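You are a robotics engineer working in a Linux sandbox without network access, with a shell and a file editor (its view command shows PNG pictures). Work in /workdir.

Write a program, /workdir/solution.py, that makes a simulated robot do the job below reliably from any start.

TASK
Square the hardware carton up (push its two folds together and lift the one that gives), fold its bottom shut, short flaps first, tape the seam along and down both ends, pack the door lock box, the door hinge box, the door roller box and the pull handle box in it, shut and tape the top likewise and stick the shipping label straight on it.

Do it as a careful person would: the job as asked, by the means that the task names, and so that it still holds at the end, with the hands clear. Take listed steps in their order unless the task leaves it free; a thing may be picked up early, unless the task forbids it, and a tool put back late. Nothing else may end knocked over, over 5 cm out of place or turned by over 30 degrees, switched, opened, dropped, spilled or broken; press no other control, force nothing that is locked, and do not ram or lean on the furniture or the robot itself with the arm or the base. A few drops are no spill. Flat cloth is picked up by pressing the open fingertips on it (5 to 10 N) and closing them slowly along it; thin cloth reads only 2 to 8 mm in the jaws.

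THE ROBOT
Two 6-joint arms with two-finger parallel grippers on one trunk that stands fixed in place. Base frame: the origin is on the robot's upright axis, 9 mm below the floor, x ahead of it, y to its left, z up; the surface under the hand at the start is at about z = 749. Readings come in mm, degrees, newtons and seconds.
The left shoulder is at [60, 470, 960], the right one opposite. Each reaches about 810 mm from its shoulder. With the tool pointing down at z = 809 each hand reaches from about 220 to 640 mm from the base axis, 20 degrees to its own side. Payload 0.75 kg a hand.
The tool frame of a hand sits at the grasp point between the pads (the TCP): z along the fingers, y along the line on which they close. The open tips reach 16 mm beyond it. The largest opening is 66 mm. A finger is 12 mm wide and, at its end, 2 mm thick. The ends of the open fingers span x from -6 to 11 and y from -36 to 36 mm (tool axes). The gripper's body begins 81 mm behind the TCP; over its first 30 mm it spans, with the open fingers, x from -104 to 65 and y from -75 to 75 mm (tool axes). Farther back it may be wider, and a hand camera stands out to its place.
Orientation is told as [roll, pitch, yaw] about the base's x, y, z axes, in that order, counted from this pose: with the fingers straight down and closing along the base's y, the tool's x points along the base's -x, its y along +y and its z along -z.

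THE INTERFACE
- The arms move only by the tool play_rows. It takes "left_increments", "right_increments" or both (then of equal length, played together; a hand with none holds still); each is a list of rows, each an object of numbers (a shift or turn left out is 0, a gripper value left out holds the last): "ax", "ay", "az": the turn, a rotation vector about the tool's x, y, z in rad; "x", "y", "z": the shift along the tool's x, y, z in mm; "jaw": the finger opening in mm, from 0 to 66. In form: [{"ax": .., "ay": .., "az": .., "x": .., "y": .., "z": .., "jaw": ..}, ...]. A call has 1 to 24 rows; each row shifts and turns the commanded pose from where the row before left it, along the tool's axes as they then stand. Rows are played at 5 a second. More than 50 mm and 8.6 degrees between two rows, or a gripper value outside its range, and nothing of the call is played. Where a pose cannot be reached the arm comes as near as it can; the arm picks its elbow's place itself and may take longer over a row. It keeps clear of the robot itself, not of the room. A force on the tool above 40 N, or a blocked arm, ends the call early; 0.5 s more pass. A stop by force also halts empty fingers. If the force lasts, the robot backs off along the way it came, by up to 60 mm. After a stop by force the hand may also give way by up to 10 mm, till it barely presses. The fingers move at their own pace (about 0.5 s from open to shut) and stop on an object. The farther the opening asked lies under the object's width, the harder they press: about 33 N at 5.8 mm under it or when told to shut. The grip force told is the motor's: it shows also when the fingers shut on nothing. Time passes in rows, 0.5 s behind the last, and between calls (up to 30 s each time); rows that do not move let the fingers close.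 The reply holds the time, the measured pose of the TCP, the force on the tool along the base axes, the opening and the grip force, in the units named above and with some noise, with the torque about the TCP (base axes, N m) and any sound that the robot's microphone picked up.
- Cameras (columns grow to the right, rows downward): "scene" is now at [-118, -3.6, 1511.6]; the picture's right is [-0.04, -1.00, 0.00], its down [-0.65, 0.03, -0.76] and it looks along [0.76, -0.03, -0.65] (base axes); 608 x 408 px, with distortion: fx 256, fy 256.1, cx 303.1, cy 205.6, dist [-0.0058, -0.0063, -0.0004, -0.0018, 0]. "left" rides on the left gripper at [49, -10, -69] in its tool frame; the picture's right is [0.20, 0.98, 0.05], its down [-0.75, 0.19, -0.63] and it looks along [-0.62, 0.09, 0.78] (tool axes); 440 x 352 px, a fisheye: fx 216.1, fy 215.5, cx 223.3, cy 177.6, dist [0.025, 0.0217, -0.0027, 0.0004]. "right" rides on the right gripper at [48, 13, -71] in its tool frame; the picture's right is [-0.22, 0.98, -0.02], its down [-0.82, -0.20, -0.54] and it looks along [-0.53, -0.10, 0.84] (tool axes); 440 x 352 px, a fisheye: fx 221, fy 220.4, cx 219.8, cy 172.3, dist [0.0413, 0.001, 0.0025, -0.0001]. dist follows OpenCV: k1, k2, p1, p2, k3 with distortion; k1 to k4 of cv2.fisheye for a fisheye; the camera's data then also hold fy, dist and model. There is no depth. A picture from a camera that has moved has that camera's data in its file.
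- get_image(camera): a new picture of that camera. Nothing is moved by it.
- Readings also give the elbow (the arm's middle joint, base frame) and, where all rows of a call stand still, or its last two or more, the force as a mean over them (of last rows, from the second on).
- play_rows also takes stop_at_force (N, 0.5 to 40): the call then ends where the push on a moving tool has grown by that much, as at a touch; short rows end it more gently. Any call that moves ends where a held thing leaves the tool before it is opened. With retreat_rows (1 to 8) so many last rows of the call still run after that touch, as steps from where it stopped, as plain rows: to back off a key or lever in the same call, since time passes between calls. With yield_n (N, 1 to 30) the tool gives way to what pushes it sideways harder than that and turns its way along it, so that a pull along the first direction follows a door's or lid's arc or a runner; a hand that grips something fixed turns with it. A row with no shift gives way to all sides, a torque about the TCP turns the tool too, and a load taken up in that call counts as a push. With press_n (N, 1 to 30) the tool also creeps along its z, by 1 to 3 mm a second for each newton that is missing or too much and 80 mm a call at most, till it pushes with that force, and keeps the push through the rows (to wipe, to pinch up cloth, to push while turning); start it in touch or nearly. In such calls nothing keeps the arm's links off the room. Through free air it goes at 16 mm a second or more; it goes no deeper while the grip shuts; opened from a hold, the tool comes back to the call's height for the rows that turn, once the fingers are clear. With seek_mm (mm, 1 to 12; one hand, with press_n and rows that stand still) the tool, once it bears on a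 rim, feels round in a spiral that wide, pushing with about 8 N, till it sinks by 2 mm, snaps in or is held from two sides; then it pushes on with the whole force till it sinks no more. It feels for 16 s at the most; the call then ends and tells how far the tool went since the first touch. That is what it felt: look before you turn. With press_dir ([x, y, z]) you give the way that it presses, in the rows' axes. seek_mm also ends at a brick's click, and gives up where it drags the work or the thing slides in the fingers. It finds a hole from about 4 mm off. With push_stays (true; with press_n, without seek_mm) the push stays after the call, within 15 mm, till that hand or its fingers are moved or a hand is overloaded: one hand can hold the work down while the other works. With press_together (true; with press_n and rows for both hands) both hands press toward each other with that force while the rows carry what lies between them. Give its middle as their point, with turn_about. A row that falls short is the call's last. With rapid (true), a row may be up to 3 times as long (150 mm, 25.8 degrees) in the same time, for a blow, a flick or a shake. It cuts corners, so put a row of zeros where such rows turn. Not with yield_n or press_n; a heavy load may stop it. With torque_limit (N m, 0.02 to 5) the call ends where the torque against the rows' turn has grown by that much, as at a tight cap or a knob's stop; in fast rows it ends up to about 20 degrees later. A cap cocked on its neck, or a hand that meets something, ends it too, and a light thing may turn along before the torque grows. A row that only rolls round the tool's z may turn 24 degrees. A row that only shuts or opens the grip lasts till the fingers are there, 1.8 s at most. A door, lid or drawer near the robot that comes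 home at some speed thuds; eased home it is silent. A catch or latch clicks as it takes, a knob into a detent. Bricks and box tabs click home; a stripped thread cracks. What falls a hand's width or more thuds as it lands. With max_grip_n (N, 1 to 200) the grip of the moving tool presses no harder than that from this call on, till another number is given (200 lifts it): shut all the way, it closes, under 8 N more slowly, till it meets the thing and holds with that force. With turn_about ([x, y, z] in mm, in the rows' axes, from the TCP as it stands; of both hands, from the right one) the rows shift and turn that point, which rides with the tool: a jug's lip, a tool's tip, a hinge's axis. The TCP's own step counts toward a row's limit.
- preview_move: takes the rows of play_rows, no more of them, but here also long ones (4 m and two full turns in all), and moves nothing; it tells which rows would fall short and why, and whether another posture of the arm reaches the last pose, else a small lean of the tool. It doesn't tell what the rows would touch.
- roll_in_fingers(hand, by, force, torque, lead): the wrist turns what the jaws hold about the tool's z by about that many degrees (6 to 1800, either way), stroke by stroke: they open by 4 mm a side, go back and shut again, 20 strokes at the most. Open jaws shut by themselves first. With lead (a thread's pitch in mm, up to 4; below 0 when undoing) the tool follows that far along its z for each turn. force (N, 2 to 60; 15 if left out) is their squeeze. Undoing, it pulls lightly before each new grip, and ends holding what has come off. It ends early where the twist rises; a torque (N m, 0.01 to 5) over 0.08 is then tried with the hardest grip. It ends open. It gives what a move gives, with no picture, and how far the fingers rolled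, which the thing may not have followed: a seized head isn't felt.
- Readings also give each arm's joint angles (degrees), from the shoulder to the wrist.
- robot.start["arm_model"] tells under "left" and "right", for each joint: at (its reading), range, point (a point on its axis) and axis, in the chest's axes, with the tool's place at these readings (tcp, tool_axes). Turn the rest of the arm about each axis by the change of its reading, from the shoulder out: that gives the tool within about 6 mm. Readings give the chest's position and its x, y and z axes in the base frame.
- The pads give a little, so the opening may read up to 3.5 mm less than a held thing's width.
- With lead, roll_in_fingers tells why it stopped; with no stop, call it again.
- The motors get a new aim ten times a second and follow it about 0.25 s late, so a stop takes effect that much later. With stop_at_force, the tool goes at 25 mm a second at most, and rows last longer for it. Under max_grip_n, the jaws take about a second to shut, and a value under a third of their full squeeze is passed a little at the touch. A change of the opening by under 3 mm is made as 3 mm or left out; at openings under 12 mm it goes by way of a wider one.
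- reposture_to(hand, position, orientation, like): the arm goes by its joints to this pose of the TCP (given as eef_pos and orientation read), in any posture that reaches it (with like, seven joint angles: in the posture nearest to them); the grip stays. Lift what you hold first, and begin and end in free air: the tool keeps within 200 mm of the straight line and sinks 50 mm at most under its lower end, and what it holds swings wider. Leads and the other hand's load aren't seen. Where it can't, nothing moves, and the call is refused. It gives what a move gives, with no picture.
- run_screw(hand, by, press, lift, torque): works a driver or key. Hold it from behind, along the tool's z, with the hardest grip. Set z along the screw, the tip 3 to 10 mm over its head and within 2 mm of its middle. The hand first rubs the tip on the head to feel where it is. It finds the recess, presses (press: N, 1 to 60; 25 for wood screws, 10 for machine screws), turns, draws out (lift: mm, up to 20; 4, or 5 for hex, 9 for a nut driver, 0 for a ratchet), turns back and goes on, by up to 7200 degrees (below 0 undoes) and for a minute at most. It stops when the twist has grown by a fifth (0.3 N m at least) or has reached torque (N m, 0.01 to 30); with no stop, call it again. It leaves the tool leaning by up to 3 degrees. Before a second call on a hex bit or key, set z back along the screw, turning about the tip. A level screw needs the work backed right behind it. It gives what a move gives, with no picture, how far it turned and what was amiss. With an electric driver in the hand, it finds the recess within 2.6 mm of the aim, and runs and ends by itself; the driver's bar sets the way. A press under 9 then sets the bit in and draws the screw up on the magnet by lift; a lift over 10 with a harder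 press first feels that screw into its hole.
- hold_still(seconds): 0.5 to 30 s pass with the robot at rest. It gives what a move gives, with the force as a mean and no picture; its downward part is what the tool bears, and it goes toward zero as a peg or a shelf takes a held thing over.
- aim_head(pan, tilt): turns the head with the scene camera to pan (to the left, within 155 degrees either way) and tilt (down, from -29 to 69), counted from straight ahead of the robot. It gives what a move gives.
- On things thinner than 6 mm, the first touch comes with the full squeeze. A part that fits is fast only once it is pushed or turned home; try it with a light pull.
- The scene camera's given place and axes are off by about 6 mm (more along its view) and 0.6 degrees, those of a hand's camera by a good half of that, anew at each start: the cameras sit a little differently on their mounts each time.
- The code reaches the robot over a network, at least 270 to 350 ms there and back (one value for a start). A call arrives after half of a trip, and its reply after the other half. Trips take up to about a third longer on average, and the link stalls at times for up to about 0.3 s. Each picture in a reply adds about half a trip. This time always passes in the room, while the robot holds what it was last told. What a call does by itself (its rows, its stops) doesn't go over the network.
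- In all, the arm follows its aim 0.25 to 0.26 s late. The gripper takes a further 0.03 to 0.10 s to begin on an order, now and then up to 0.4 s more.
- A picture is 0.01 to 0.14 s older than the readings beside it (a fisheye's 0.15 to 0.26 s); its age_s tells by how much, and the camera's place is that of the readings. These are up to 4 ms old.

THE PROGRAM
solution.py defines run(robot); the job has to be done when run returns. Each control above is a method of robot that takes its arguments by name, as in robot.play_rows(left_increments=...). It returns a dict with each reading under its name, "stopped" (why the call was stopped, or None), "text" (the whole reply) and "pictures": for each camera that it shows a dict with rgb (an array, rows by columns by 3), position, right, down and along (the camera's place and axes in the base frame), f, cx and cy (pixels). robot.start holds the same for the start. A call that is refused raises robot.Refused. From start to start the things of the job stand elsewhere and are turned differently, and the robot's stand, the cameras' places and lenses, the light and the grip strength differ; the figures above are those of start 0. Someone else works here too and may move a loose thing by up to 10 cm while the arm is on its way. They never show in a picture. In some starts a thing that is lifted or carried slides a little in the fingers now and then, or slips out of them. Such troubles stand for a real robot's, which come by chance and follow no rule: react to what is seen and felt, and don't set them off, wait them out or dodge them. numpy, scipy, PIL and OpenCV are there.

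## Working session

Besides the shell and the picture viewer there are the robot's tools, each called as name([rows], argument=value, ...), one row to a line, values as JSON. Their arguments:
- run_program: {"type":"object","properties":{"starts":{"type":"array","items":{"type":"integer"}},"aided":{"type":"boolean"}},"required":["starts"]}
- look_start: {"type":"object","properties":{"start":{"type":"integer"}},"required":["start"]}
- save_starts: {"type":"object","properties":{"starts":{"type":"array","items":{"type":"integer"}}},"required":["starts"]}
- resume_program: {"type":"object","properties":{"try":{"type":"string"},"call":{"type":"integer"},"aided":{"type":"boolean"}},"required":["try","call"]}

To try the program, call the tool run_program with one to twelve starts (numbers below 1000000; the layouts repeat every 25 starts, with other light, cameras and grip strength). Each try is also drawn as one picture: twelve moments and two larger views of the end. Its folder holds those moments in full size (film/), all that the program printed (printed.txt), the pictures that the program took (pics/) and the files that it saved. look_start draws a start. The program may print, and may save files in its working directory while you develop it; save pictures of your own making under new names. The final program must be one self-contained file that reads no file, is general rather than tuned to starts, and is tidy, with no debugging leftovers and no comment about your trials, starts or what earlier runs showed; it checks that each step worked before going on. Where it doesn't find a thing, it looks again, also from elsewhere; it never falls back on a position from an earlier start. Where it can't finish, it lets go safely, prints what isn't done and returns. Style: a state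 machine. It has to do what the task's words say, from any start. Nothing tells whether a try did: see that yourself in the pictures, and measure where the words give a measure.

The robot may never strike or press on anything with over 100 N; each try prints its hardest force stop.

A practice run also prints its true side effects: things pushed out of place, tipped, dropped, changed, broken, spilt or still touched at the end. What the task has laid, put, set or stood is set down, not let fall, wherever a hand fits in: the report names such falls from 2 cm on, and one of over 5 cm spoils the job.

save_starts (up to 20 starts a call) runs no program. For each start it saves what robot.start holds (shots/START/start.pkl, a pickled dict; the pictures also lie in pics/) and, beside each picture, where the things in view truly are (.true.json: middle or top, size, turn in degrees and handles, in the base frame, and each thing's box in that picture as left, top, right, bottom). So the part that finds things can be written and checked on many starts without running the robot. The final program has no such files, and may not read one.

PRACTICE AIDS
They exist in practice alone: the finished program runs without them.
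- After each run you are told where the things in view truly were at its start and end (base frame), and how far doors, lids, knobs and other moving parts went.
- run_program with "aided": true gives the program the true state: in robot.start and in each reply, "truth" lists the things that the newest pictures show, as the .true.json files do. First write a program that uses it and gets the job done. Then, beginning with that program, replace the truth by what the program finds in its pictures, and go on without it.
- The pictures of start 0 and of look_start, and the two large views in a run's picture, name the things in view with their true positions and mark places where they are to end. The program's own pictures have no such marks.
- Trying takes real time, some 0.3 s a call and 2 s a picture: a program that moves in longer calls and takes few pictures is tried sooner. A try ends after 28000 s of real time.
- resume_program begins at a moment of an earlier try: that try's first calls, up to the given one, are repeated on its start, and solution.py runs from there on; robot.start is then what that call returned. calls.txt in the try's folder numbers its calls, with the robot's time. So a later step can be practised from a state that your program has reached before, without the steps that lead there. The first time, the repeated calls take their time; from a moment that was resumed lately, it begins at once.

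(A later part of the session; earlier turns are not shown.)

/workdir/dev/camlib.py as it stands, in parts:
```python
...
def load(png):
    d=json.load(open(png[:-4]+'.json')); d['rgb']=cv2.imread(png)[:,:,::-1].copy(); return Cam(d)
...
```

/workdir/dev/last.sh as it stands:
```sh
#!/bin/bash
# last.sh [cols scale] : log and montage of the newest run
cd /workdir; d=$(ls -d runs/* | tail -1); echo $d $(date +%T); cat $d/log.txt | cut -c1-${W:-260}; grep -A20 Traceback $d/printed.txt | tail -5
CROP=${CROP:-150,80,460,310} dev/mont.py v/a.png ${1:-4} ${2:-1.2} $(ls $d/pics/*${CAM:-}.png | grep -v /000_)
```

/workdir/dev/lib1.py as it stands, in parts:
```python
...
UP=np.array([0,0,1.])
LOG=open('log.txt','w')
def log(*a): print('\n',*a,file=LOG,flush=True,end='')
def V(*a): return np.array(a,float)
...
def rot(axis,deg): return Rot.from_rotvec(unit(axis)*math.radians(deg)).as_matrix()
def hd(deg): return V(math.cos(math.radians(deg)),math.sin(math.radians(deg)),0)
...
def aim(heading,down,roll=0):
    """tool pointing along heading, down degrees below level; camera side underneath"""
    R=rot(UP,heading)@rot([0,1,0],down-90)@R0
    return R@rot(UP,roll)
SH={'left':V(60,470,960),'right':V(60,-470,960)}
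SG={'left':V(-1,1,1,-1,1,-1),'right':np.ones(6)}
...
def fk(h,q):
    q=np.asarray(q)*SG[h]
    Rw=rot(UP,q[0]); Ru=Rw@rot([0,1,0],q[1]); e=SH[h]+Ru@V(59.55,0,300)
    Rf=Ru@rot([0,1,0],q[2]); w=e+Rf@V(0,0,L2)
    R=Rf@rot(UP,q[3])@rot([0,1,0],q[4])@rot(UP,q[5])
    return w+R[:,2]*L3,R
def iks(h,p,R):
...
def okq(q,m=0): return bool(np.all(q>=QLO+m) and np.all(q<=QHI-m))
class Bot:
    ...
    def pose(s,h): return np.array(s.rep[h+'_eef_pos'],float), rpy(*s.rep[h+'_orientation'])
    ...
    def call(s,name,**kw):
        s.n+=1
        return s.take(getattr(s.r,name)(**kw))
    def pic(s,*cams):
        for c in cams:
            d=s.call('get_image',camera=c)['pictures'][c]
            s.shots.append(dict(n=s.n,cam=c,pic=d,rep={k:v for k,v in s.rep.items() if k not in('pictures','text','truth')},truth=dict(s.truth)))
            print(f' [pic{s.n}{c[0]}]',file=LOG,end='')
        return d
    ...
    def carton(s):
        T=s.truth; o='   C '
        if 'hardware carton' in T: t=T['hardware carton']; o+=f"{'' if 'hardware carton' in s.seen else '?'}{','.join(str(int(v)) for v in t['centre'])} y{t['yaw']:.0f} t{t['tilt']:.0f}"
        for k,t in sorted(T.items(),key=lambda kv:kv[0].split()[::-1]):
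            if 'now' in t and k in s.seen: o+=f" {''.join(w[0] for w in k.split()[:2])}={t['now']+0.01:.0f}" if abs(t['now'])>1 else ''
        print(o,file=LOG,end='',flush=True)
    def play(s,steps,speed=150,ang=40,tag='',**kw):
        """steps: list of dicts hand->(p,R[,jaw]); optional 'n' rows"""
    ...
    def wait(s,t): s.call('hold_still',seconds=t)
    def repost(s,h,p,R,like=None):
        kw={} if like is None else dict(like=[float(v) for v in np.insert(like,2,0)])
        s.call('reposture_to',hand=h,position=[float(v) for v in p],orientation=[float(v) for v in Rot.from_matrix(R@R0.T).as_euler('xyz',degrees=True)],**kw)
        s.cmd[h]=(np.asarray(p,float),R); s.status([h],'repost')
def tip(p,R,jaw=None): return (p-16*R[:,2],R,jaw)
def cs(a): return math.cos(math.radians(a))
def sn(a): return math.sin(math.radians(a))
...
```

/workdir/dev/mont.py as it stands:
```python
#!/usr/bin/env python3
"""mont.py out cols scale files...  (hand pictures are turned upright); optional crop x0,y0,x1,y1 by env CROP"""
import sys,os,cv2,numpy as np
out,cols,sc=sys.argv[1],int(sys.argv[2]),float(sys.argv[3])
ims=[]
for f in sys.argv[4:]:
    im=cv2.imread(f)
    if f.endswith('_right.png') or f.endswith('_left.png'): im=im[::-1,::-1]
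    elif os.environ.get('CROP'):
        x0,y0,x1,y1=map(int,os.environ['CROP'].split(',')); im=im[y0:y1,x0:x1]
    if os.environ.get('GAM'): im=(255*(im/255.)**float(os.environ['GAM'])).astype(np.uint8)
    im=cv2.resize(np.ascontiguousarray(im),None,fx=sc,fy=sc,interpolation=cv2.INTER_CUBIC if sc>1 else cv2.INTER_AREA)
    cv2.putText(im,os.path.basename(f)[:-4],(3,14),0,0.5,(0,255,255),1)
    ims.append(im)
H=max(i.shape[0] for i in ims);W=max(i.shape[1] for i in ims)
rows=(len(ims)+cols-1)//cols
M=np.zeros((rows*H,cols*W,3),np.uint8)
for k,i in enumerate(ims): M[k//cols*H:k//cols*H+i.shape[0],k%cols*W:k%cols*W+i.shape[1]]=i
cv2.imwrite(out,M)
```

```bash
cd /workdir; dev/last.sh 3 1.1
```

```text
runs/006_start7 21:49:28

 #2  |l 350,378,1002 e0,-2,2 F4,-1,2 g65.9 |r 351,-418,1001 e1,2,1 F0,1,3 g65.9   C 399,17,751 y-87 t0 bw=178 lw=2
 #3  |l 391,159,823 e-1,2,1 F-6,4,4 g65.9 |r 410,-276,823 e-4,3,2 F-8,-1,4 g65.9
 #4  |l 392,158,771 e0,1,2 F-5,3,5 g65.9 |r 411,-276,767 e-4,3,2 F-6,-2,5 g65.9
 #5  |l 394,135,770 e1,2,2 F-8,7,3 g65.9 |r 411,-248,767 e-2,1,2 F-7,-4,5 g65.9   C 399,18,751 y-87 t0 bw=178 lw=2
 #6  |l 396,136,770 e3,7,2 F-9,11,7 g65.9 |r 414,-248,766 e2,-9,2 F-10,-11,10 g65.9   C 402,19,751 y-87 t0 bw=178 lw=2 [pic7l] [pic8r]
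 #9  |r 414,-247,768 e2,-11,-7 F0,-6,-5 g65.9   C 402,19,751 y-87 t0 bw=178 lw=2 rw=2
 #10  |r 409,-232,783 e-3,2,-7 F2,0,-7 g65.9   C 401,15,751 y-87 t0 bw=178 lw=2 rw=2
 #11  |r 410,-228,803 e-2,1,-5 F4,2,-7 g65.9   C 401,15,751 y-87 t0 bw=178 lw=2 rw=2
 #12  |r 407,-220,821 e-5,-2,-9 F-2,0,-6 g65.9   C 401,15,751 y-87 t0 bw=178 lw=2 rw=2 [pic13s]
 #14  |r 406,-198,850 e-5,-2,-8 F-1,-1,-5 g65.9   C 401,15,751 y-87 t0 bw=178 lw=2 rw=2
 #15  |r 404,-169,871 e-4,-1,-9 F-1,0,-6 g65.9   C 401,15,751 y-87 t0 bw=178 lw=2 rw=2 [pic16s]
 #17  |r 403,-137,886 e-4,-3,-9 F-1,-1,-4 g65.9   C 401,15,751 y-87 t0 bw=178 lw=2 rw=2
 #18  |r 403,-101,900 e-2,-2,1 F-7,-6,1 g65.9   C 401,15,751 y-87 t0 bw=178 lw=2 rw=2 [pic19s]   C 401,15,751 y-87 t0 bw=178 lw=2 rw=2
 #21  |r 405,-119,891 e-2,4,-6 F8,6,-4 g65.9   C 401,15,751 y-87 t0 bw=178 lw=2 rw=2
 #22  |r 406,-143,886 e-1,3,-5 F8,6,-4 g65.9   C 401,15,751 y-87 t0 bw=178 lw=2 rw=2
 #23  |r 407,-165,876 e-1,3,-5 F9,5,-4 g65.9   C 401,15,751 y-87 t0 bw=178 lw=2 rw=2
 #24  |r 410,-201,854 e0,4,4 F1,1,3 g65.9   C 401,15,751 y-87 t0 bw=178 lw=2 rw=2 [pic25s]
```

View /workdir/v/a.png

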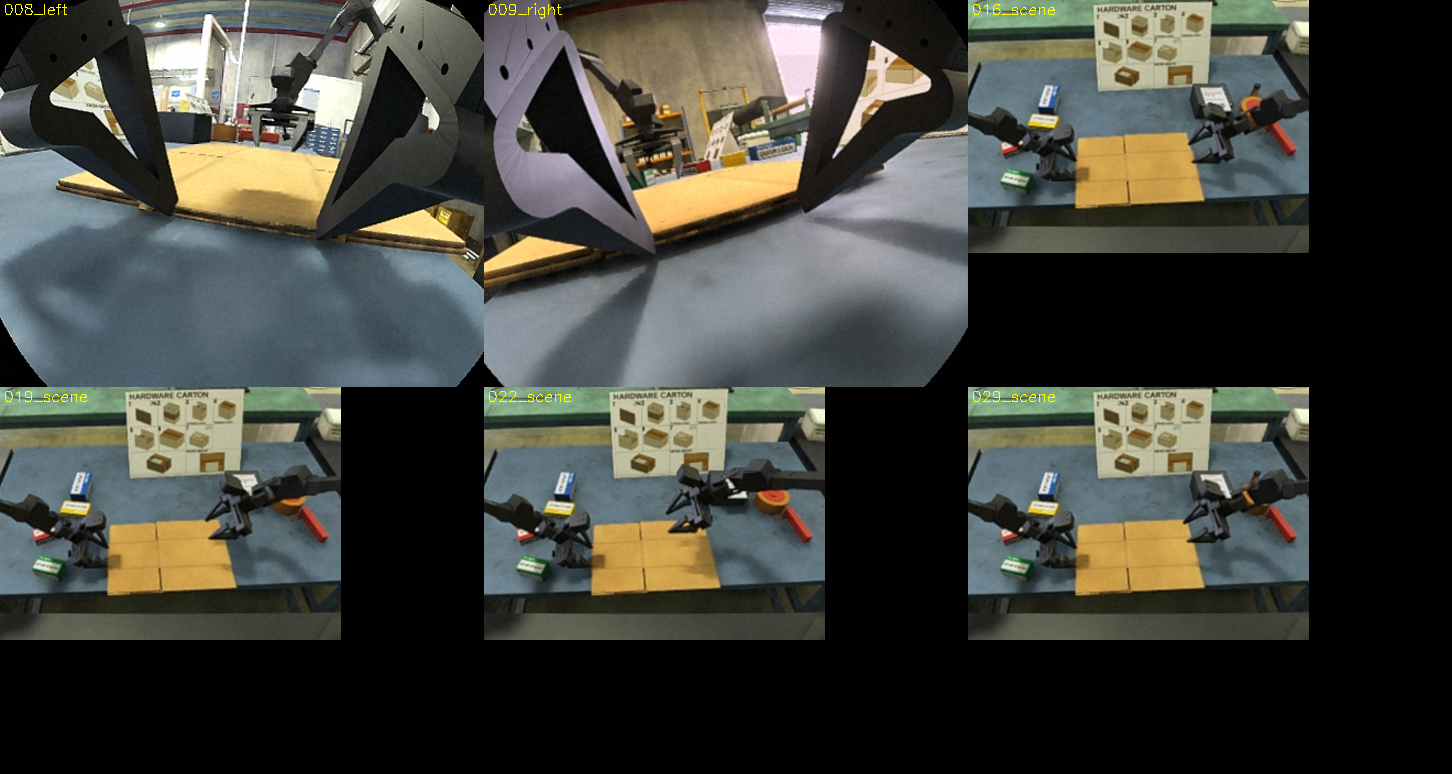

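```bash
cd /workdir; cat > dev/e3.py <<'EOF'
def main(b):
    b.call('aim_head',pan=0,tilt=50)
    b.play([{'left':([350,380,1000],aim(-60,60)),'right':([350,-420,1000],aim(60,60,90))}])
    b.carton()
    t=b.truth['hardware carton']; c=V(*t['centre']); T=t['foot_top_z'][0]; c[2]=T; yaw=t['yaw']; X=hd(yaw)
    RL=aim(yaw,50); RR=aim(yaw+180,60,90)
    sg=np.sign(RR[2,1])
    def pad(p): return tip(p+sg*33*RR[:,1],RR)
    b.play([{'left':tip(c-X*130+UP*60,RL),'right':pad(c+X*285+UP*60)}])
    b.play([{'left':tip(c-X*130+UP*4,RL),'right':pad(c+X*285+UP*6)}])
    for z in (3,0,-3): b.play([{'right':pad(c+X*285+UP*z)}])
    z=b.pose('right')[0][2]
    b.play([{'right':pad(c+X*285+UP*25)}])
    b.play([{'right':pad(c+X*285+UP*0)}])
    b.play([{'left':tip(c-X*106+UP*4,RL),'right':pad(c+X*255+UP*0)}],speed=40);b.carton()
    b.play([{'left':tip(c-X*101+UP*2,RL),'right':pad(c+X*245+UP*0)}],speed=40);b.carton()
    b.pic('left','right')
    for a in (6,12,20,30,45,60,75,90):
        r=138
        b.play([{'right':pad(c+X*(105+r*cs(a))+UP*(r*sn(a)))}],speed=60);b.carton()
        if a in(30,60,90): b.pic('scene')
    b.wait(3); b.carton()
    for a in (80,70,60,40):
        b.play([{'right':pad(c+X*(105+r*cs(a))+UP*(r*sn(a)))}],speed=60);b.carton()
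    b.pic('scene')
EOF
cat dev/lib1.py dev/e3.py > solution.py
```

```text
(no output)
```

run_program(starts=[7], aided=true)

```text
start 7: the program ran to its end; ended at 42 s after 30 calls; force stops 0; side effects: hp carton right is still touched; hp carton left is still touched; picture: runs/007_start7/film.png
truly, at the start (base frame, mm): hardware carton middle [399.0, 17.0, 751.0], turned -87.0 degrees; door lock box middle [693.0, 240.0, 769.0], turned 177.0 degrees; hardware carton inside top [354.0, 15.0, 828.0], turned -87.0 degrees; door hinge box middle [576.0, 241.0, 765.0], turned 81.0 degrees; door roller box middle [345.0, 280.0, 770.0], turned -104.0 degrees; pull handle box middle [482.0, 303.0, 764.0], turned 116.0 degrees; shipping label middle [639.0, -331.0, 825.0], turned -88.0 degrees; hardware carton back bottom flap middle [317.0, -136.0, 760.0], turned to 0.0 degrees (shut 90.0, open 0.0); hardware carton front bottom flap middle [310.0, 13.0, 751.0], turned to 0.0 degrees (shut 90.0, open 0.0); hardware carton left bottom flap middle [312.0, 44.0, 758.0], turned to 0.0 degrees (shut 90.0, open 0.0); hardware carton left wall middle [397.0, 48.0, 758.0], turned to 2.0 degrees (shut 90.0, open 0.0); hardware carton back wall middle [406.0, -132.0, 760.0], turned to 178.0 degrees (shut 90.0, open 0.0); hardware carton left top flap middle [482.0, 52.0, 758.0], turned to 0.0 degrees (shut 90.0, open 0.0); hardware carton back top flap middle [494.0, -128.0, 760.0], turned to 0.0 degrees (shut 90.0, open 0.0); hardware carton front top flap middle [487.0, 22.0, 751.0], turned to 0.0 degrees (shut 90.0, open 0.0)
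truly, at the end (base frame, mm): hardware carton middle [406.0, 17.0, 788.0], turned -86.0 degrees; door lock box middle [693.0, 240.0, 769.0], turned 177.0 degrees; hardware carton inside top [359.0, 42.0, 860.0], turned -86.0 degrees; door hinge box middle [576.0, 241.0, 765.0], turned 81.0 degrees; door roller box middle [345.0, 280.0, 770.0], turned -104.0 degrees; pull handle box middle [482.0, 303.0, 764.0], turned 116.0 degrees; shipping label middle [639.0, -331.0, 825.0], turned -88.0 degrees; hardware carton back wall middle [414.0, -119.0, 850.0], turned to 178.0 degrees (shut 90.0, open 0.0); hardware carton left wall middle [404.0, 48.0, 784.0], turned to 2.0 degrees (shut 90.0, open 0.0); hardware carton back bottom flap middle [326.0, -125.0, 850.0], turned to 0.0 degrees (shut 90.0, open 0.0); hardware carton back top flap middle [503.0, -114.0, 850.0], turned to 0.0 degrees (shut 90.0, open 0.0); hardware carton left bottom flap middle [319.0, 42.0, 784.0], turned to 0.0 degrees (shut 90.0, open 0.0); hardware carton left top flap middle [488.0, 53.0, 784.0], turned to 0.0 degrees (shut 90.0, open 0.0); hardware carton front bottom flap middle [317.0, 12.0, 788.0], turned to 0.0 degrees (shut 90.0, open 0.0); hardware carton front top flap middle [494.0, 23.0, 788.0], turned to 0.0 degrees (shut 90.0, open 0.0); label feeder middle [665.0, -330.0, 787.0], turned -88.0 degrees
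truly, parts that move: hardware carton back bottom flap turns from 90 (shut) to 0 (open) degrees: 0 at the start, 0 to 0 on the way, 0 at the end; hardware carton front bottom flap turns from 90 (shut) to 0 (open) degrees: 0 at the start, 0 to 0 on the way, 0 at the end; hardware carton left bottom flap turns from 90 (shut) to 0 (open) degrees: 0 at the start, 0 to 0 on the way, 0 at the end; hardware carton left wall turns from 90 (shut) to 0 (open) degrees: 2 at the start, 2 to 2 on the way, 2 at the end; hardware carton back wall turns from 90 (shut) to 0 (open) degrees: 178 at the start, 178 to 178 on the way, 178 at the end; hardware carton left top flap turns from 90 (shut) to 0 (open) degrees: 0 at the start, 0 to 0 on the way, 0 at the end; hardware carton back top flap turns from 90 (shut) to 0 (open) degrees: 0 at the start, 0 to 0 on the way, 0 at the end; hardware carton front top flap turns from 90 (shut) to 0 (open) degrees: 0 at the start, 0 to 0 on the way, 0 at the end
```

```bash
cd /workdir; dev/last.sh 3 1.1
```

```text
runs/007_start7 21:52:03

 #2  |l 350,378,1002 e0,-2,2 F4,-1,2 g65.9 |r 351,-417,1002 e1,3,2 F1,1,4 g65.9   C 399,17,751 y-87 t0 bw=178 lw=2
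 #3  |l 391,159,822 e-1,2,0 F-6,4,4 g65.9 |r 409,-245,842 e-4,2,2 F-8,-3,3 g65.9
 #4  |l 391,159,769 e-1,2,3 F-6,3,5 g65.9 |r 414,-243,792 e1,4,6 F2,0,4 g65.9
 #5  |r 414,-243,789 e1,4,6 F2,0,3 g65.9
 #6  |r 414,-242,786 e1,5,6 F2,0,4 g65.9
 #7  |r 414,-242,783 e1,5,6 F2,0,4 g65.9
 #8  |r 411,-244,801 e-1,3,-4 F6,2,-5 g65.9
 #9  |r 413,-243,785 e0,4,5 F0,0,3 g65.9
 #10  |l 394,136,769 e1,3,3 F-6,6,4 g65.9 |r 409,-217,783 e-2,0,2 F-8,-4,2 g65.9   C 399,18,751 y-87 t0 bw=178 lw=2
 #11  |l 398,134,769 e4,6,5 F-9,12,13 g65.9 |r 414,-216,780 e3,-9,0 F-7,-10,3 g65.9   C 403,17,751 y-87 t0 bw=178 lw=2 [pic12l] [pic13r]
 #14  |r 411,-217,784 e1,-12,-11 F0,-7,-8 g65.9   C 402,16,753 y-88 t1 bw=178 lw=2
 #15  |r 412,-216,798 e2,-14,-11 F0,-8,-6 g65.9   C 402,16,757 y-88 t3 bw=178 lw=2
 #16  |r 415,-215,817 e5,-18,-11 F0,-9,-6 g65.9   C 403,17,762 y-87 t6 bw=178 lw=2
 #17  |r 412,-199,839 e2,-12,-10 F0,-5,-5 g65.9   C 404,17,773 y-87 t12 bw=178 lw=2 [pic18s]
 #19  |r 408,-170,868 e-1,-6,-10 F1,-2,-5 g65.9   C 405,20,788 y-87 t20 bw=178 lw=2
 #20  |r 406,-142,890 e-2,-5,-10 F0,-1,-6 g65.9   C 405,24,799 y-87 t27 bw=178 lw=2 [pic21s]
 #22  |r 404,-108,913 e-2,-5,0 F-9,-7,0 g65.9   C 406,30,810 y-86 t34 bw=178 lw=2
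 #23  |r 425,-93,926 e21,-26,7 F-8,-20,8 g65.9   C 414,37,814 y-84 t37 bw=178 lw=2 [pic24s]   C 414,37,814 y-84 t37 bw=178 lw=2
 #26  |r 414,-100,914 e9,-9,-2 F10,2,3 g65.9   C 412,36,811 y-86 t35 bw=178 lw=2
 #27  |r 404,-113,904 e-2,1,-6 F9,8,-2 g65.9   C 406,28,808 y-86 t33 bw=178 lw=2
 #28  |r 405,-135,893 e-2,1,-6 F9,6,-4 g65.9   C 406,24,801 y-86 t28 bw=178 lw=2
 #29  |r 408,-170,868 e0,3,-1 F6,4,-1 g65.9   C 406,17,788 y-86 t21 bw=178 lw=2 [pic30s]
```

View /workdir/v/a.png

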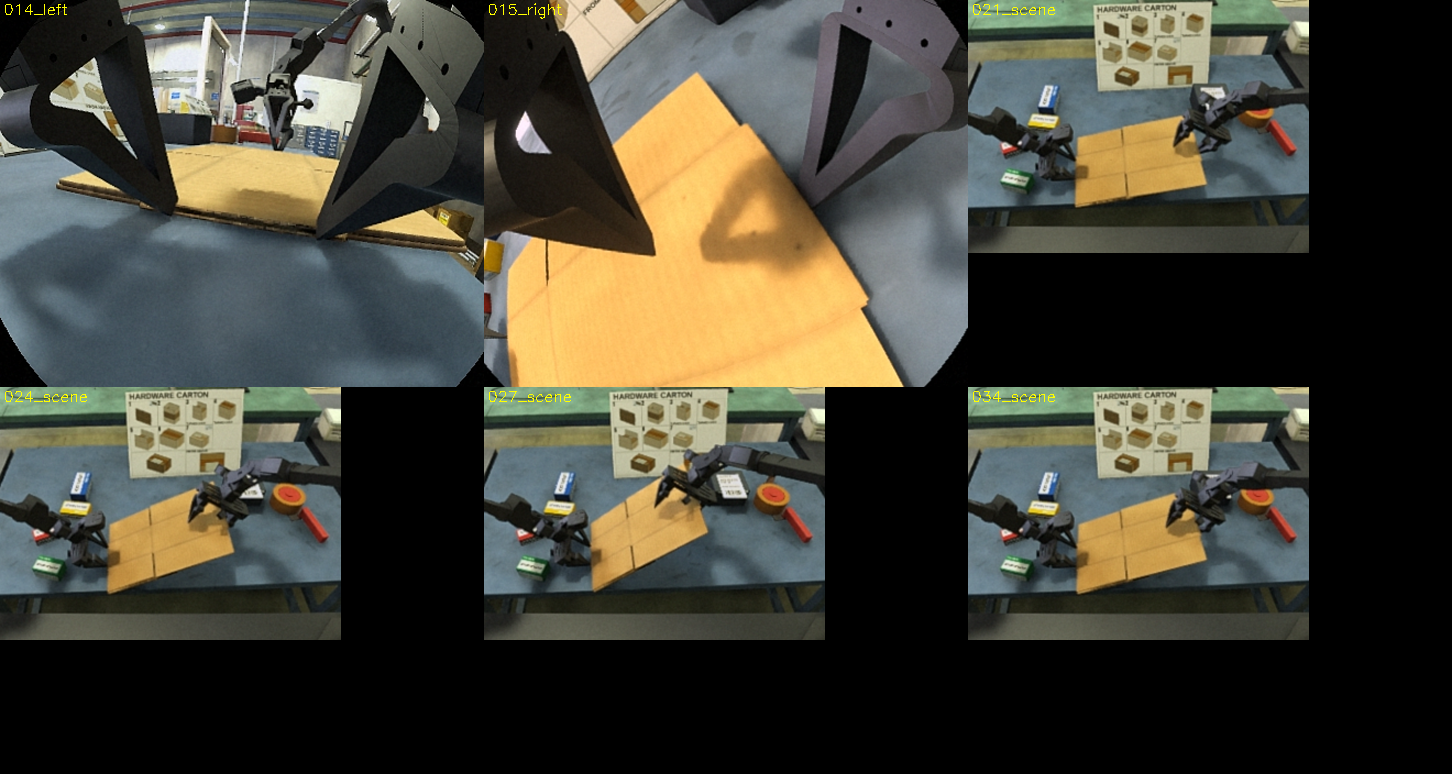

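```bash
cd /workdir/dev; cat > fitk.py <<'EOF'
import glob,pickle,sys
exec(open('lib1.py').read().replace("open('log.txt','w')","None"))
def jac(h,q):
    p,R=fk(h,q); J=np.zeros((6,6))
    for j in range(6):
        d=np.zeros(6); d[j]=0.01; p1,R1=fk(h,q+d)
        J[:3,j]=(p1-p)/1000/math.radians(.01); J[3:,j]=Rot.from_matrix(R1@R.T).as_rotvec()/math.radians(.01)
    return J
np.set_printoptions(precision=2)
for h in SH:
    E=[];T=[]
    for f in sys.argv[1:]:
        for r in pickle.load(open(f,'rb')):
            if r['h']!=h or r['stop']: continue
            qc=min(iks(h,*r['cmd']),key=lambda q:abs(q-r['q']).sum()); qm=min(iks(h,*r['pose']),key=lambda q:abs(q-r['q']).sum())
            E.append(qm-qc); T.append(jac(h,qm).T@np.r_[r['f'],r['tq']])
    E=np.array(E);T=np.array(T)
    for j in range(6):
        k,c=np.polyfit(E[:,j],T[:,j],1); print(h,j,'kp %.0f Nm/rad'%(k*57.3),'c %.2f'%c,'res %.2f'%np.std(T[:,j]-k*E[:,j]-c),np.percentile(E[:,j],[0,10,50,90,100]),np.percentile(T[:,j],[0,10,50,90,100]))
EOF
python3 fitk.py ../runs/00[67]*/hist.pkl
```

```text
left 0 kp 51 Nm/rad c 0.35 res 0.46 [-0.96 -0.9  -0.1   0.21  0.21] [-0.9  -0.68  0.27  0.74  0.76]
left 1 kp 106 Nm/rad c 0.11 res 0.69 [-0.92 -0.73 -0.47 -0.14 -0.14] [-2.94 -1.13 -0.7  -0.16  0.48]
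left 2 kp 374 Nm/rad c -0.41 res 0.72 [-0.16 -0.16  0.35  0.49  0.72] [-1.84 -1.84  1.73  3.38  3.71]
left 3 kp 59 Nm/rad c -0.11 res 0.27 [-0.62 -0.59 -0.3   0.31  0.31] [-0.92 -0.79 -0.35  0.37  0.37]
left 4 kp -84 Nm/rad c 0.59 res 0.77 [-0.17 -0.17 -0.04  0.06  0.2 ] [-0.89 -0.89  0.93  1.14  1.45]
left 5 kp 8 Nm/rad c -0.04 res 0.04 [0.15 0.21 0.32 0.6  0.77] [-0.08 -0.05  0.03  0.06  0.06]
right 0 kp 61 Nm/rad c -0.19 res 0.69 [-3.68 -1.62 -0.09  0.34  0.47] [-3.98 -2.57 -0.36  0.75  1.11]
right 1 kp 117 Nm/rad c -0.10 res 0.95 [-1.5  -0.51  0.51  1.11  1.18] [-3.87 -1.73  0.68  2.84  3.71]
right 2 kp 240 Nm/rad c -0.47 res 0.98 [-0.57 -0.34  0.23  0.75  0.97] [-3.59 -2.18  1.5   2.86  3.74]
right 3 kp 40 Nm/rad c -0.71 res 0.60 [-0.26  0.03  0.52  0.92  1.46] [-1.63 -1.33 -0.55  0.38  0.58]
right 4 kp 96 Nm/rad c -0.53 res 1.14 [-0.15 -0.02  0.21  0.55  0.73] [-2.   -1.76 -0.19  1.56  2.45]
right 5 kp 6 Nm/rad c 0.00 res 0.06 [-1.06 -0.77 -0.33  0.02  0.51] [-0.2  -0.14 -0.02  0.05  0.06]
```

```bash
cd /workdir; cat > dev/e4.py <<'EOF'
def main(b):
    rng=np.random.default_rng(1)
    b.call('aim_head',pan=0,tilt=50)
    b.play([{'left':([350,380,1000],aim(-20,90)),'right':([350,-380,1000],aim(20,90))}])
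    for h,s in (('left',1),('right',-1)): b.repost(h,V(330,s*480,1020),aim(0,90))
    b.pic('scene')
    for i in range(66):
        st={}
        for h,s in (('left',1),('right',-1)):
            q0=b.q(h)
            while True:
                if i%3==0:
                    p=V(rng.uniform(300,600),s*rng.uniform(140,420),rng.uniform(900,1050))
                    R=aim(-s*rng.uniform(-10,90),rng.uniform(40,110),rng.uniform(-70,70))
                else:
                    k=40 if i%3==1 else 12
                    p=b.cmd[h][0]+rng.uniform(-k,k,3); R=Rot.from_rotvec(rng.uniform(-k,k,3)/400).as_matrix()@b.cmd[h][1]
                    if p[2]<895 or s*p[1]<135: continue
                q=iks(h,p,R)
                if q and okq(q[0],10) and q[0][4]>25 and q[0][2]>35: break
            st[h]=(p,R)
        b.play([st])
        if i%3==1:
            b.wait(0.5); b.pic('left','right')
    open('log.txt','w').write('')
EOF
cat dev/lib1.py dev/e4.py > solution.py
```

```text
(no output)
```

run_program(starts=[7,5], aided=true)

```text
start 7: the program ran to its end; ended at 180 s after 137 calls; force stops 0; side effects: none; picture: runs/008_start7/film.png
truly, at the start (base frame, mm): hardware carton middle [399.0, 17.0, 751.0], turned -87.0 degrees; door lock box middle [693.0, 240.0, 769.0], turned 177.0 degrees; hardware carton inside top [354.0, 15.0, 828.0], turned -87.0 degrees; door hinge box middle [576.0, 241.0, 765.0], turned 81.0 degrees; door roller box middle [345.0, 280.0, 770.0], turned -104.0 degrees; pull handle box middle [482.0, 303.0, 764.0], turned 116.0 degrees; shipping label middle [639.0, -331.0, 825.0], turned -88.0 degrees; hardware carton back bottom flap middle [317.0, -136.0, 760.0], turned to 0.0 degrees (shut 90.0,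 open 0.0); hardware carton front bottom flap middle [310.0, 13.0, 751.0], turned to 0.0 degrees (shut 90.0, open 0.0); hardware carton left bottom flap middle [312.0, 44.0, 758.0], turned to 0.0 degrees (shut 90.0, open 0.0); hardware carton left wall middle [397.0, 48.0, 758.0], turned to 2.0 degrees (shut 90.0, open 0.0); hardware carton back wall middle [406.0, -132.0, 760.0], turned to 178.0 degrees (shut 90.0, open 0.0); hardware carton left top flap middle [482.0, 52.0, 758.0], turned to 0.0 degrees (shut 90.0, open 0.0); hardware carton back top flap middle [494.0, -128.0, 760.0], turned to 0.0 degrees (shut 90.0, open 0.0); hardware carton front top flap middle [487.0, 22.0, 751.0], turned to 0.0 degrees (shut 90.0, open 0.0)
truly, at the end (base frame, mm): door lock box middle [693.0, 240.0, 769.0], turned 177.0 degrees; hardware carton inside top [354.0, 15.0, 828.0], turned -87.0 degrees; door hinge box middle [576.0, 241.0, 765.0], turned 81.0 degrees; door roller box middle [345.0, 280.0, 770.0], turned -104.0 degrees; pull handle box middle [482.0, 303.0, 764.0], turned 116.0 degrees; shipping label middle [639.0, -331.0, 825.0], turned -88.0 degrees; hardware carton back bottom flap middle [317.0, -136.0, 760.0], turned to 0.0 degrees (shut 90.0, open 0.0); hardware carton back wall middle [406.0, -132.0, 760.0], turned to 178.0 degrees (shut 90.0, open 0.0); hardware carton front bottom flap middle [310.0, 13.0, 751.0], turned to 0.0 degrees (shut 90.0, open 0.0); hardware carton left bottom flap middle [312.0, 44.0, 758.0], turned to 0.0 degrees (shut 90.0, open 0.0); hardware carton back top flap middle [494.0, -128.0, 760.0], turned to 0.0 degrees (shut 90.0, open 0.0); hardware carton left wall middle [397.0, 48.0, 758.0], turned to 2.0 degrees (shut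 90.0, open 0.0); hardware carton front top flap middle [487.0, 22.0, 751.0], turned to 0.0 degrees (shut 90.0, open 0.0); hardware carton left top flap middle [482.0, 52.0, 758.0], turned to 0.0 degrees (shut 90.0, open 0.0); label feeder middle [665.0, -330.0, 787.0], turned -88.0 degrees
truly, parts that move: hardware carton back bottom flap turns from 90 (shut) to 0 (open) degrees: 0 at the start, 0 to 0 on the way, 0 at the end; hardware carton front bottom flap turns from 90 (shut) to 0 (open) degrees: 0 at the start, 0 to 0 on the way, 0 at the end; hardware carton left bottom flap turns from 90 (shut) to 0 (open) degrees: 0 at the start, 0 to 0 on the way, 0 at the end; hardware carton left wall turns from 90 (shut) to 0 (open) degrees: 2 at the start, 2 to 2 on the way, 2 at the end; hardware carton back wall turns from 90 (shut) to 0 (open) degrees: 178 at the start, 178 to 178 on the way, 178 at the end; hardware carton left top flap turns from 90 (shut) to 0 (open) degrees: 0 at the start, 0 to 0 on the way, 0 at the end; hardware carton back top flap turns from 90 (shut) to 0 (open) degrees: 0 at the start, 0 to 0 on the way, 0 at the end; hardware carton front top flap turns from 90 (shut) to 0 (open) degrees: 0 at the start, 0 to 0 on the way, 0 at the end

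start 5: the program ran to its end; ended at 175 s after 137 calls; force stops 0; side effects: none; picture: runs/008_start5/film.png
truly, at the start (base frame, mm): door lock box middle [633.0, 101.0, 768.0], turned -165.0 degrees; hardware carton inside top [397.0, 149.0, 828.0], turned -115.0 degrees; door hinge box middle [649.0, 233.0, 765.0], turned -65.0 degrees; door roller box middle [395.0, 355.0, 769.0], turned 97.0 degrees; pull handle box middle [326.0, 415.0, 764.0], turned 83.0 degrees; shipping label middle [549.0, -227.0, 825.0], turned -107.0 degrees; hardware carton back wall middle [373.0, -6.0, 761.0], turned to 178.0 degrees (shut 90.0, open 0.0); hardware carton back top flap middle [454.0, -43.0, 761.0], turned to 0.0 degrees (shut 90.0, open 0.0); hardware carton back bottom flap middle [293.0, 32.0, 761.0], turned to 0.0 degrees (shut 90.0, open 0.0); hardware carton left bottom flap middle [373.0, 193.0, 758.0], turned to 0.0 degrees (shut 90.0, open 0.0); hardware carton front bottom flap middle [357.0, 168.0, 752.0], turned to 0.0 degrees (shut 90.0, open 0.0); hardware carton left wall middle [450.0, 157.0, 758.0], turned to 2.0 degrees (shut 90.0, open 0.0); hardware carton front top flap middle [517.0, 92.0, 752.0], turned to 0.0 degrees (shut 90.0, open 0.0); hardware carton left top flap middle [527.0, 121.0, 758.0], turned to 0.0 degrees (shut 90.0, open 0.0); label feeder middle [574.0, -235.0, 787.0], turned -107.0 degrees; red tape gun middle [476.0, -419.0, 779.0], turned -27.0 degrees
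truly, at the end (base frame, mm): door lock box middle [633.0, 101.0, 768.0], turned -165.0 degrees; hardware carton inside top [397.0, 149.0, 828.0], turned -115.0 degrees; door hinge box middle [649.0, 233.0, 765.0], turned -65.0 degrees; door roller box middle [395.0, 355.0, 769.0], turned 97.0 degrees; pull handle box middle [326.0, 415.0, 764.0], turned 83.0 degrees; shipping label middle [549.0, -227.0, 825.0], turned -107.0 degrees; hardware carton right wall middle [360.0, -33.0, 754.0], turned to 2.0 degrees (shut 90.0, open 0.0); hardware carton right bottom flap middle [284.0, 3.0, 754.0], turned to -0.0 degrees (shut 90.0, open 0.0); hardware carton back wall middle [373.0, -6.0, 761.0], turned to 178.0 degrees (shut 90.0, open 0.0); hardware carton right top flap middle [437.0, -69.0, 754.0], turned to -0.0 degrees (shut 90.0, open 0.0); hardware carton back bottom flap middle [293.0, 32.0, 761.0], turned to 0.0 degrees (shut 90.0, open 0.0); hardware carton back top flap middle [454.0, -43.0, 761.0], turned to 0.0 degrees (shut 90.0, open 0.0); hardware carton left wall middle [450.0, 157.0, 758.0], turned to 2.0 degrees (shut 90.0, open 0.0); label feeder middle [574.0, -235.0, 787.0], turned -107.0 degrees; hardware carton left bottom flap middle [373.0, 193.0, 758.0], turned to 0.0 degrees (shut 90.0, open 0.0); hardware carton left top flap middle [527.0, 121.0, 758.0], turned to 0.0 degrees (shut 90.0, open 0.0)
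truly, parts that move: hardware carton back wall turns from 90 (shut) to 0 (open) degrees: 178 at the start, 178 to 178 on the way, 178 at the end; hardware carton back top flap turns from 90 (shut) to 0 (open) degrees: 0 at the start, 0 to 0 on the way, 0 at the end; hardware carton back bottom flap turns from 90 (shut) to 0 (open) degrees: 0 at the start, 0 to 0 on the way, 0 at the end; hardware carton left bottom flap turns from 90 (shut) to 0 (open) degrees: 0 at the start, 0 to 0 on the way, 0 at the end; hardware carton front bottom flap turns from 90 (shut) to 0 (open) degrees: 0 at the start, 0 to 0 on the way, 0 at the end; hardware carton left wall turns from 90 (shut) to 0 (open) degrees: 2 at the start, 2 to 2 on the way, 2 at the end; hardware carton front top flap turns from 90 (shut) to 0 (open) degrees: 0 at the start, 0 to 0 on the way, 0 at the end; hardware carton left top flap turns from 90 (shut) to 0 (open) degrees: 0 at the start, 0 to 0 on the way, 0 at the end
```

```bash
cd /workdir/dev; cat > fitk2.py <<'EOF'
exec(open('fitk.py').read().split("for h in SH")[0])
for f in sys.argv[1:]:
  for h in SH:
    E=[];T=[];Q=[]
    for r in pickle.load(open(f,'rb')):
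        if r['h']!=h or r['n']<3: continue
        qc=min(iks(h,*r['cmd']),key=lambda q:abs(q-r['q']).sum()); qm=r['q']
        E.append(qm-qc); T.append(jac(h,qm).T@np.r_[r['f'],r['tq']]); Q.append(qc)
    E=np.array(E)[1:];T=np.array(T)[1:];D=np.diff(np.array(Q),axis=0)
    for j in range(6):
        up=D[:,j]>1.5; dn=D[:,j]<-1.5
        print(h,j,'up e %.2f±%.2f T %.2f±%.2f | dn e %.2f±%.2f T %.2f±%.2f'%tuple(g(x[m,j]) for m in(up,dn) for x in (E,T) for g in (np.mean,np.std)),'kp %.0f'%(np.polyfit(E[:,j],T[:,j],1)[0]*57.3))
EOF
python3 fitk2.py ../runs/00[89]*/hist.pkl
```

```text
left 0 up e -0.31±0.14 T -0.34±0.41 | dn e 0.23±0.09 T 0.32±0.51 kp 53
left 1 up e 0.40±0.21 T 0.90±0.75 | dn e 1.50±0.42 T 0.45±0.79 kp -8
left 2 up e -0.03±0.39 T -2.12±1.46 | dn e 1.08±0.29 T 3.47±0.66 kp 233
left 3 up e -0.30±0.31 T -0.01±0.19 | dn e 0.10±0.17 T -0.09±0.19 kp 5
left 4 up e 0.03±0.18 T 1.44±1.51 | dn e 0.37±0.29 T -0.47±2.03 kp -78
left 5 up e -0.43±0.31 T -0.09±0.03 | dn e 0.32±0.17 T 0.09±0.03 kp 10
right 0 up e -0.19±0.15 T -0.21±0.39 | dn e 0.23±0.13 T 0.13±0.44 kp 33
right 1 up e 0.34±0.29 T 0.71±0.48 | dn e 1.29±0.57 T 0.05±0.68 kp -12
right 2 up e 0.11±0.39 T -2.23±1.67 | dn e 1.00±0.22 T 3.01±0.71 kp 260
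right 3 up e -0.42±0.29 T 0.00±0.25 | dn e 0.25±0.46 T -0.02±0.30 kp -4
right 4 up e 0.10±0.22 T 0.62±1.69 | dn e 0.32±0.21 T -0.86±1.54 kp 9
right 5 up e -0.74±0.49 T -0.08±0.04 | dn e 0.22±0.34 T 0.08±0.06 kp 5
left 0 up e -0.33±0.21 T -0.29±0.48 | dn e 0.23±0.18 T 0.30±0.33 kp 40
left 1 up e 0.33±0.20 T 0.85±0.74 | dn e 1.53±0.44 T 0.36±0.92 kp -19
left 2 up e -0.05±0.47 T -2.27±1.73 | dn e 1.10±0.24 T 3.46±0.71 kp 234
left 3 up e -0.30±0.31 T 0.04±0.23 | dn e 0.06±0.19 T -0.05±0.20 kp 2
left 4 up e 0.03±0.23 T 1.47±1.47 | dn e 0.34±0.30 T -0.56±2.14 kp -81
left 5 up e -0.41±0.31 T -0.09±0.04 | dn e 0.40±0.24 T 0.10±0.03 kp 9
right 0 up e -0.24±0.14 T -0.28±0.46 | dn e 0.31±0.13 T 0.20±0.52 kp 36
right 1 up e 0.32±0.32 T 0.71±0.51 | dn e 1.35±0.58 T 0.08±0.77 kp -13
right 2 up e 0.05±0.44 T -2.36±1.87 | dn e 1.07±0.29 T 3.13±0.73 kp 237
right 3 up e -0.34±0.33 T 0.00±0.24 | dn e 0.25±0.37 T -0.03±0.31 kp -4
right 4 up e -0.01±0.20 T 0.66±1.75 | dn e 0.34±0.22 T -0.90±1.66 kp -79
right 5 up e -0.72±0.34 T -0.06±0.04 | dn e 0.26±0.28 T 0.08±0.05 kp 5
```

```bash
cd /workdir/dev; cat > fitk3.py <<'EOF'
exec(open('fitk.py').read().split("for h in SH")[0])
from scipy.optimize import least_squares
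def chain(h,q):
    q=np.asarray(q)*SG[h]
    Rw=rot(UP,q[0]); Ru=Rw@rot([0,1,0],q[1]); e=SH[h]+Ru@V(59.55,0,300)
    Rf=Ru@rot([0,1,0],q[2]); w=e+Rf@V(0,0,L2); Rr=Rf@rot(UP,q[3]); Rp=Rr@rot([0,1,0],q[4]); R=Rp@rot(UP,q[5])
    ax=np.array([UP,Rw[:,1],Rw[:,1],Rf[:,2],Rr[:,1],R[:,2]])*SG[h][:,None]; pt=np.array([SH[h],SH[h],e,w,w,w])
    ms=[(1,.7986,SH[h]+Ru@V(20.7,0,226.5)),(2,.7926,e+Rf@V(0,0,105.7)),(3,.3222,e+Rr@V(0,6.8,251.3)),(4,.4148,w+Rp@V(-10.6,0,46.7)),(5,.2517,w+R@V(-4,0,109.3)),(5,.4216,w+R@V(-34.2,0,94.1)),(5,.1726,w+R@V(0,0,150))]
    tau=np.zeros(6)
    for k,m,c in ms:
        for j in range(k+1): tau[j]+=ax[j]@np.cross((c-pt[j])/1000,-UP*9.81*m)
    return tau
for f in sys.argv[1:]:
  for h in SH:
    H=[r for r in pickle.load(open(f,'rb')) if r['h']==h and r['n']>=3]
    paths=[]
    for a,b in zip(H,H[1:]):
        rv=Rot.from_matrix(a['cmd'][1].T@b['cmd'][1]).as_rotvec(); P=[]
        for t in np.linspace(0,1,13)[1:]:
            s=iks(h,a['cmd'][0]*(1-t)+b['cmd'][0]*t,a['cmd'][1]@Rot.from_rotvec(rv*t).as_matrix())
            if s: P.append((s[0],chain(h,s[0])))
        paths.append(P)
    QM=np.array([r['q'] for r in H[1:]])
    o=''
    for j in range(6):
        def res(x):
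            q=H[0]['q'][j]; out=[]
            for P,qm in zip(paths,QM):
                for qc,tau in P:
                    eq=qc[j]+x[0]*tau[j]+x[2]; q=min(max(q,eq-x[1]),eq+x[1])
                out.append(q-qm[j]); q=qm[j]
            return np.array(out)
        r=least_squares(res,[0.1,0.3,0],loss='soft_l1',f_scale=.1); o+=f'{r.x.round(2)}s{np.std(r.fun):.2f} '
    print(h,o)
EOF
python3 fitk3.py ../runs/008*/hist.pkl
```

```text
left [ 0.1   0.27 -0.02]s0.11 [0.11 0.65 0.02]s0.20 [0.03 0.53 0.31]s0.27 [ 0.61  0.16 -0.04]s0.18 [0.44 0.19 0.11]s0.22 [ 3.09  0.33 -0.07]s0.24 
right [0.1  0.24 0.03]s0.13 [ 0.11  0.62 -0.04]s0.17 [ 0.14  0.5  -0.24]s0.22 [ 0.64  0.2  -0.03]s0.27 [0.34 0.14 0.13]s0.20 [-1.74  0.39 -0.2 ]s0.37 
left [ 0.1   0.29 -0.05]s0.17 [ 0.13  0.71 -0.18]s0.18 [ 0.17  0.6  -0.45]s0.25 [ 0.61  0.17 -0.05]s0.18 [0.24 0.19 0.14]s0.25 [ 0.74  0.37 -0.02]s0.27 
right [0.1  0.3  0.02]s0.15 [ 0.13  0.64 -0.18]s0.20 [0.05 0.6  0.26]s0.28 [ 0.66  0.26 -0.  ]s0.21 [0.17 0.16 0.12]s0.22 [-0.91  0.49 -0.22]s0.29 
```

```bash
cd /workdir/dev; cat > fitk4.py <<'EOF'
exec(open('fitk3.py').read().split("for f in sys.argv")[0])
for f in sys.argv[1:]:
  for h in SH:
    H=[r for r in pickle.load(open(f,'rb')) if r['h']==h and r['n']>=3]
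    print('after repost',H[0]['pose'][0]-H[0]['cmd'][0],np.degrees(Rot.from_matrix(H[0]['pose'][1]@H[0]['cmd'][1].T).as_rotvec()))
    paths=[]; p0=H[0]['cmd'][0]
    for a,b in zip(H,H[1:]):
        rv=Rot.from_matrix(a['cmd'][1].T@b['cmd'][1]).as_rotvec(); P=[]
        for t in np.linspace(0,1,13)[1:]:
            p=a['cmd'][0]*(1-t)+b['cmd'][0]*t
            s=iks(h,p,a['cmd'][1]@Rot.from_rotvec(rv*t).as_matrix())
            if s:
                G=np.zeros((6,6)); G[:3,:3]=np.eye(3)/1000; G[3:,3:]=np.eye(3)/57.3; G[:3,3:]=np.cross(np.eye(3),p-p0).T/57300
                P.append((s[0],chain(h,s[0]),57.3*np.linalg.solve(jac(h,s[0]),G)))
        paths.append(P)
    QM=np.array([r['q'] for r in H[1:]])
    def res(x):
        q=H[0]['q']; out=[]
        for P,qm in zip(paths,QM):
            for qc,tau,G in P:
                eq=qc+x[:6]*tau+G@x[12:]; q=np.clip(q,eq-x[6:12],eq+x[6:12])
            out.append(q-qm); q=qm
        return np.ravel(out)
    r=least_squares(res,[0.1]*6+[0.3]*6+[0]*6,loss='soft_l1',f_scale=.1)
    print(h,r.x[:6],r.x[6:12],r.x[12:],'res',r.fun.reshape(-1,6).std(0))
EOF
python3 fitk4.py ../runs/008*/hist.pkl
```

```text
after repost [ 1.4 -1.5 -4.9] [-0.2  0.8 -0.7]
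left [0.1  0.11 0.12 0.56 0.39 1.59] [0.27 0.65 0.53 0.17 0.2  0.33] [ 0.55  0.09  0.42  0.04  0.02 -0.04] res [0.11 0.19 0.26 0.18 0.21 0.23]
after repost [ 0.6  1.5 -5. ] [-0.01  1.1   0.6 ]
right [ 0.1   0.09  0.1   0.36  0.16 -1.19] [0.23 0.62 0.5  0.23 0.15 0.37] [ 0.66 -0.53  0.32 -0.2   0.2   0.26] res [0.12 0.14 0.17 0.23 0.2  0.29]
after repost [ 1.3 -1.5 -4.8] [ 0.01  1.   -0.6 ]
left [ 0.1   0.09  0.11  0.48  0.24 -0.2 ] [0.28 0.69 0.61 0.16 0.18 0.37] [0.35 0.29 0.01 0.1  0.14 0.01] res [0.17 0.19 0.24 0.19 0.24 0.26]
after repost [ 0.9  1.7 -4.9] [0.09 1.   0.6 ]
right [ 0.1   0.1   0.1   0.37  0.17 -1.26] [0.3  0.64 0.59 0.26 0.16 0.42] [ 0.49 -0.54  0.19 -0.16  0.17  0.26] res [0.13 0.18 0.23 0.19 0.22 0.24]
```

```bash
cd /workdir; dev/mont.py v/a.png 6 0.6 $(ls runs/008_start7/pics/*t.png | tail -n +3 | head -24)
```

```text
(no output)
```

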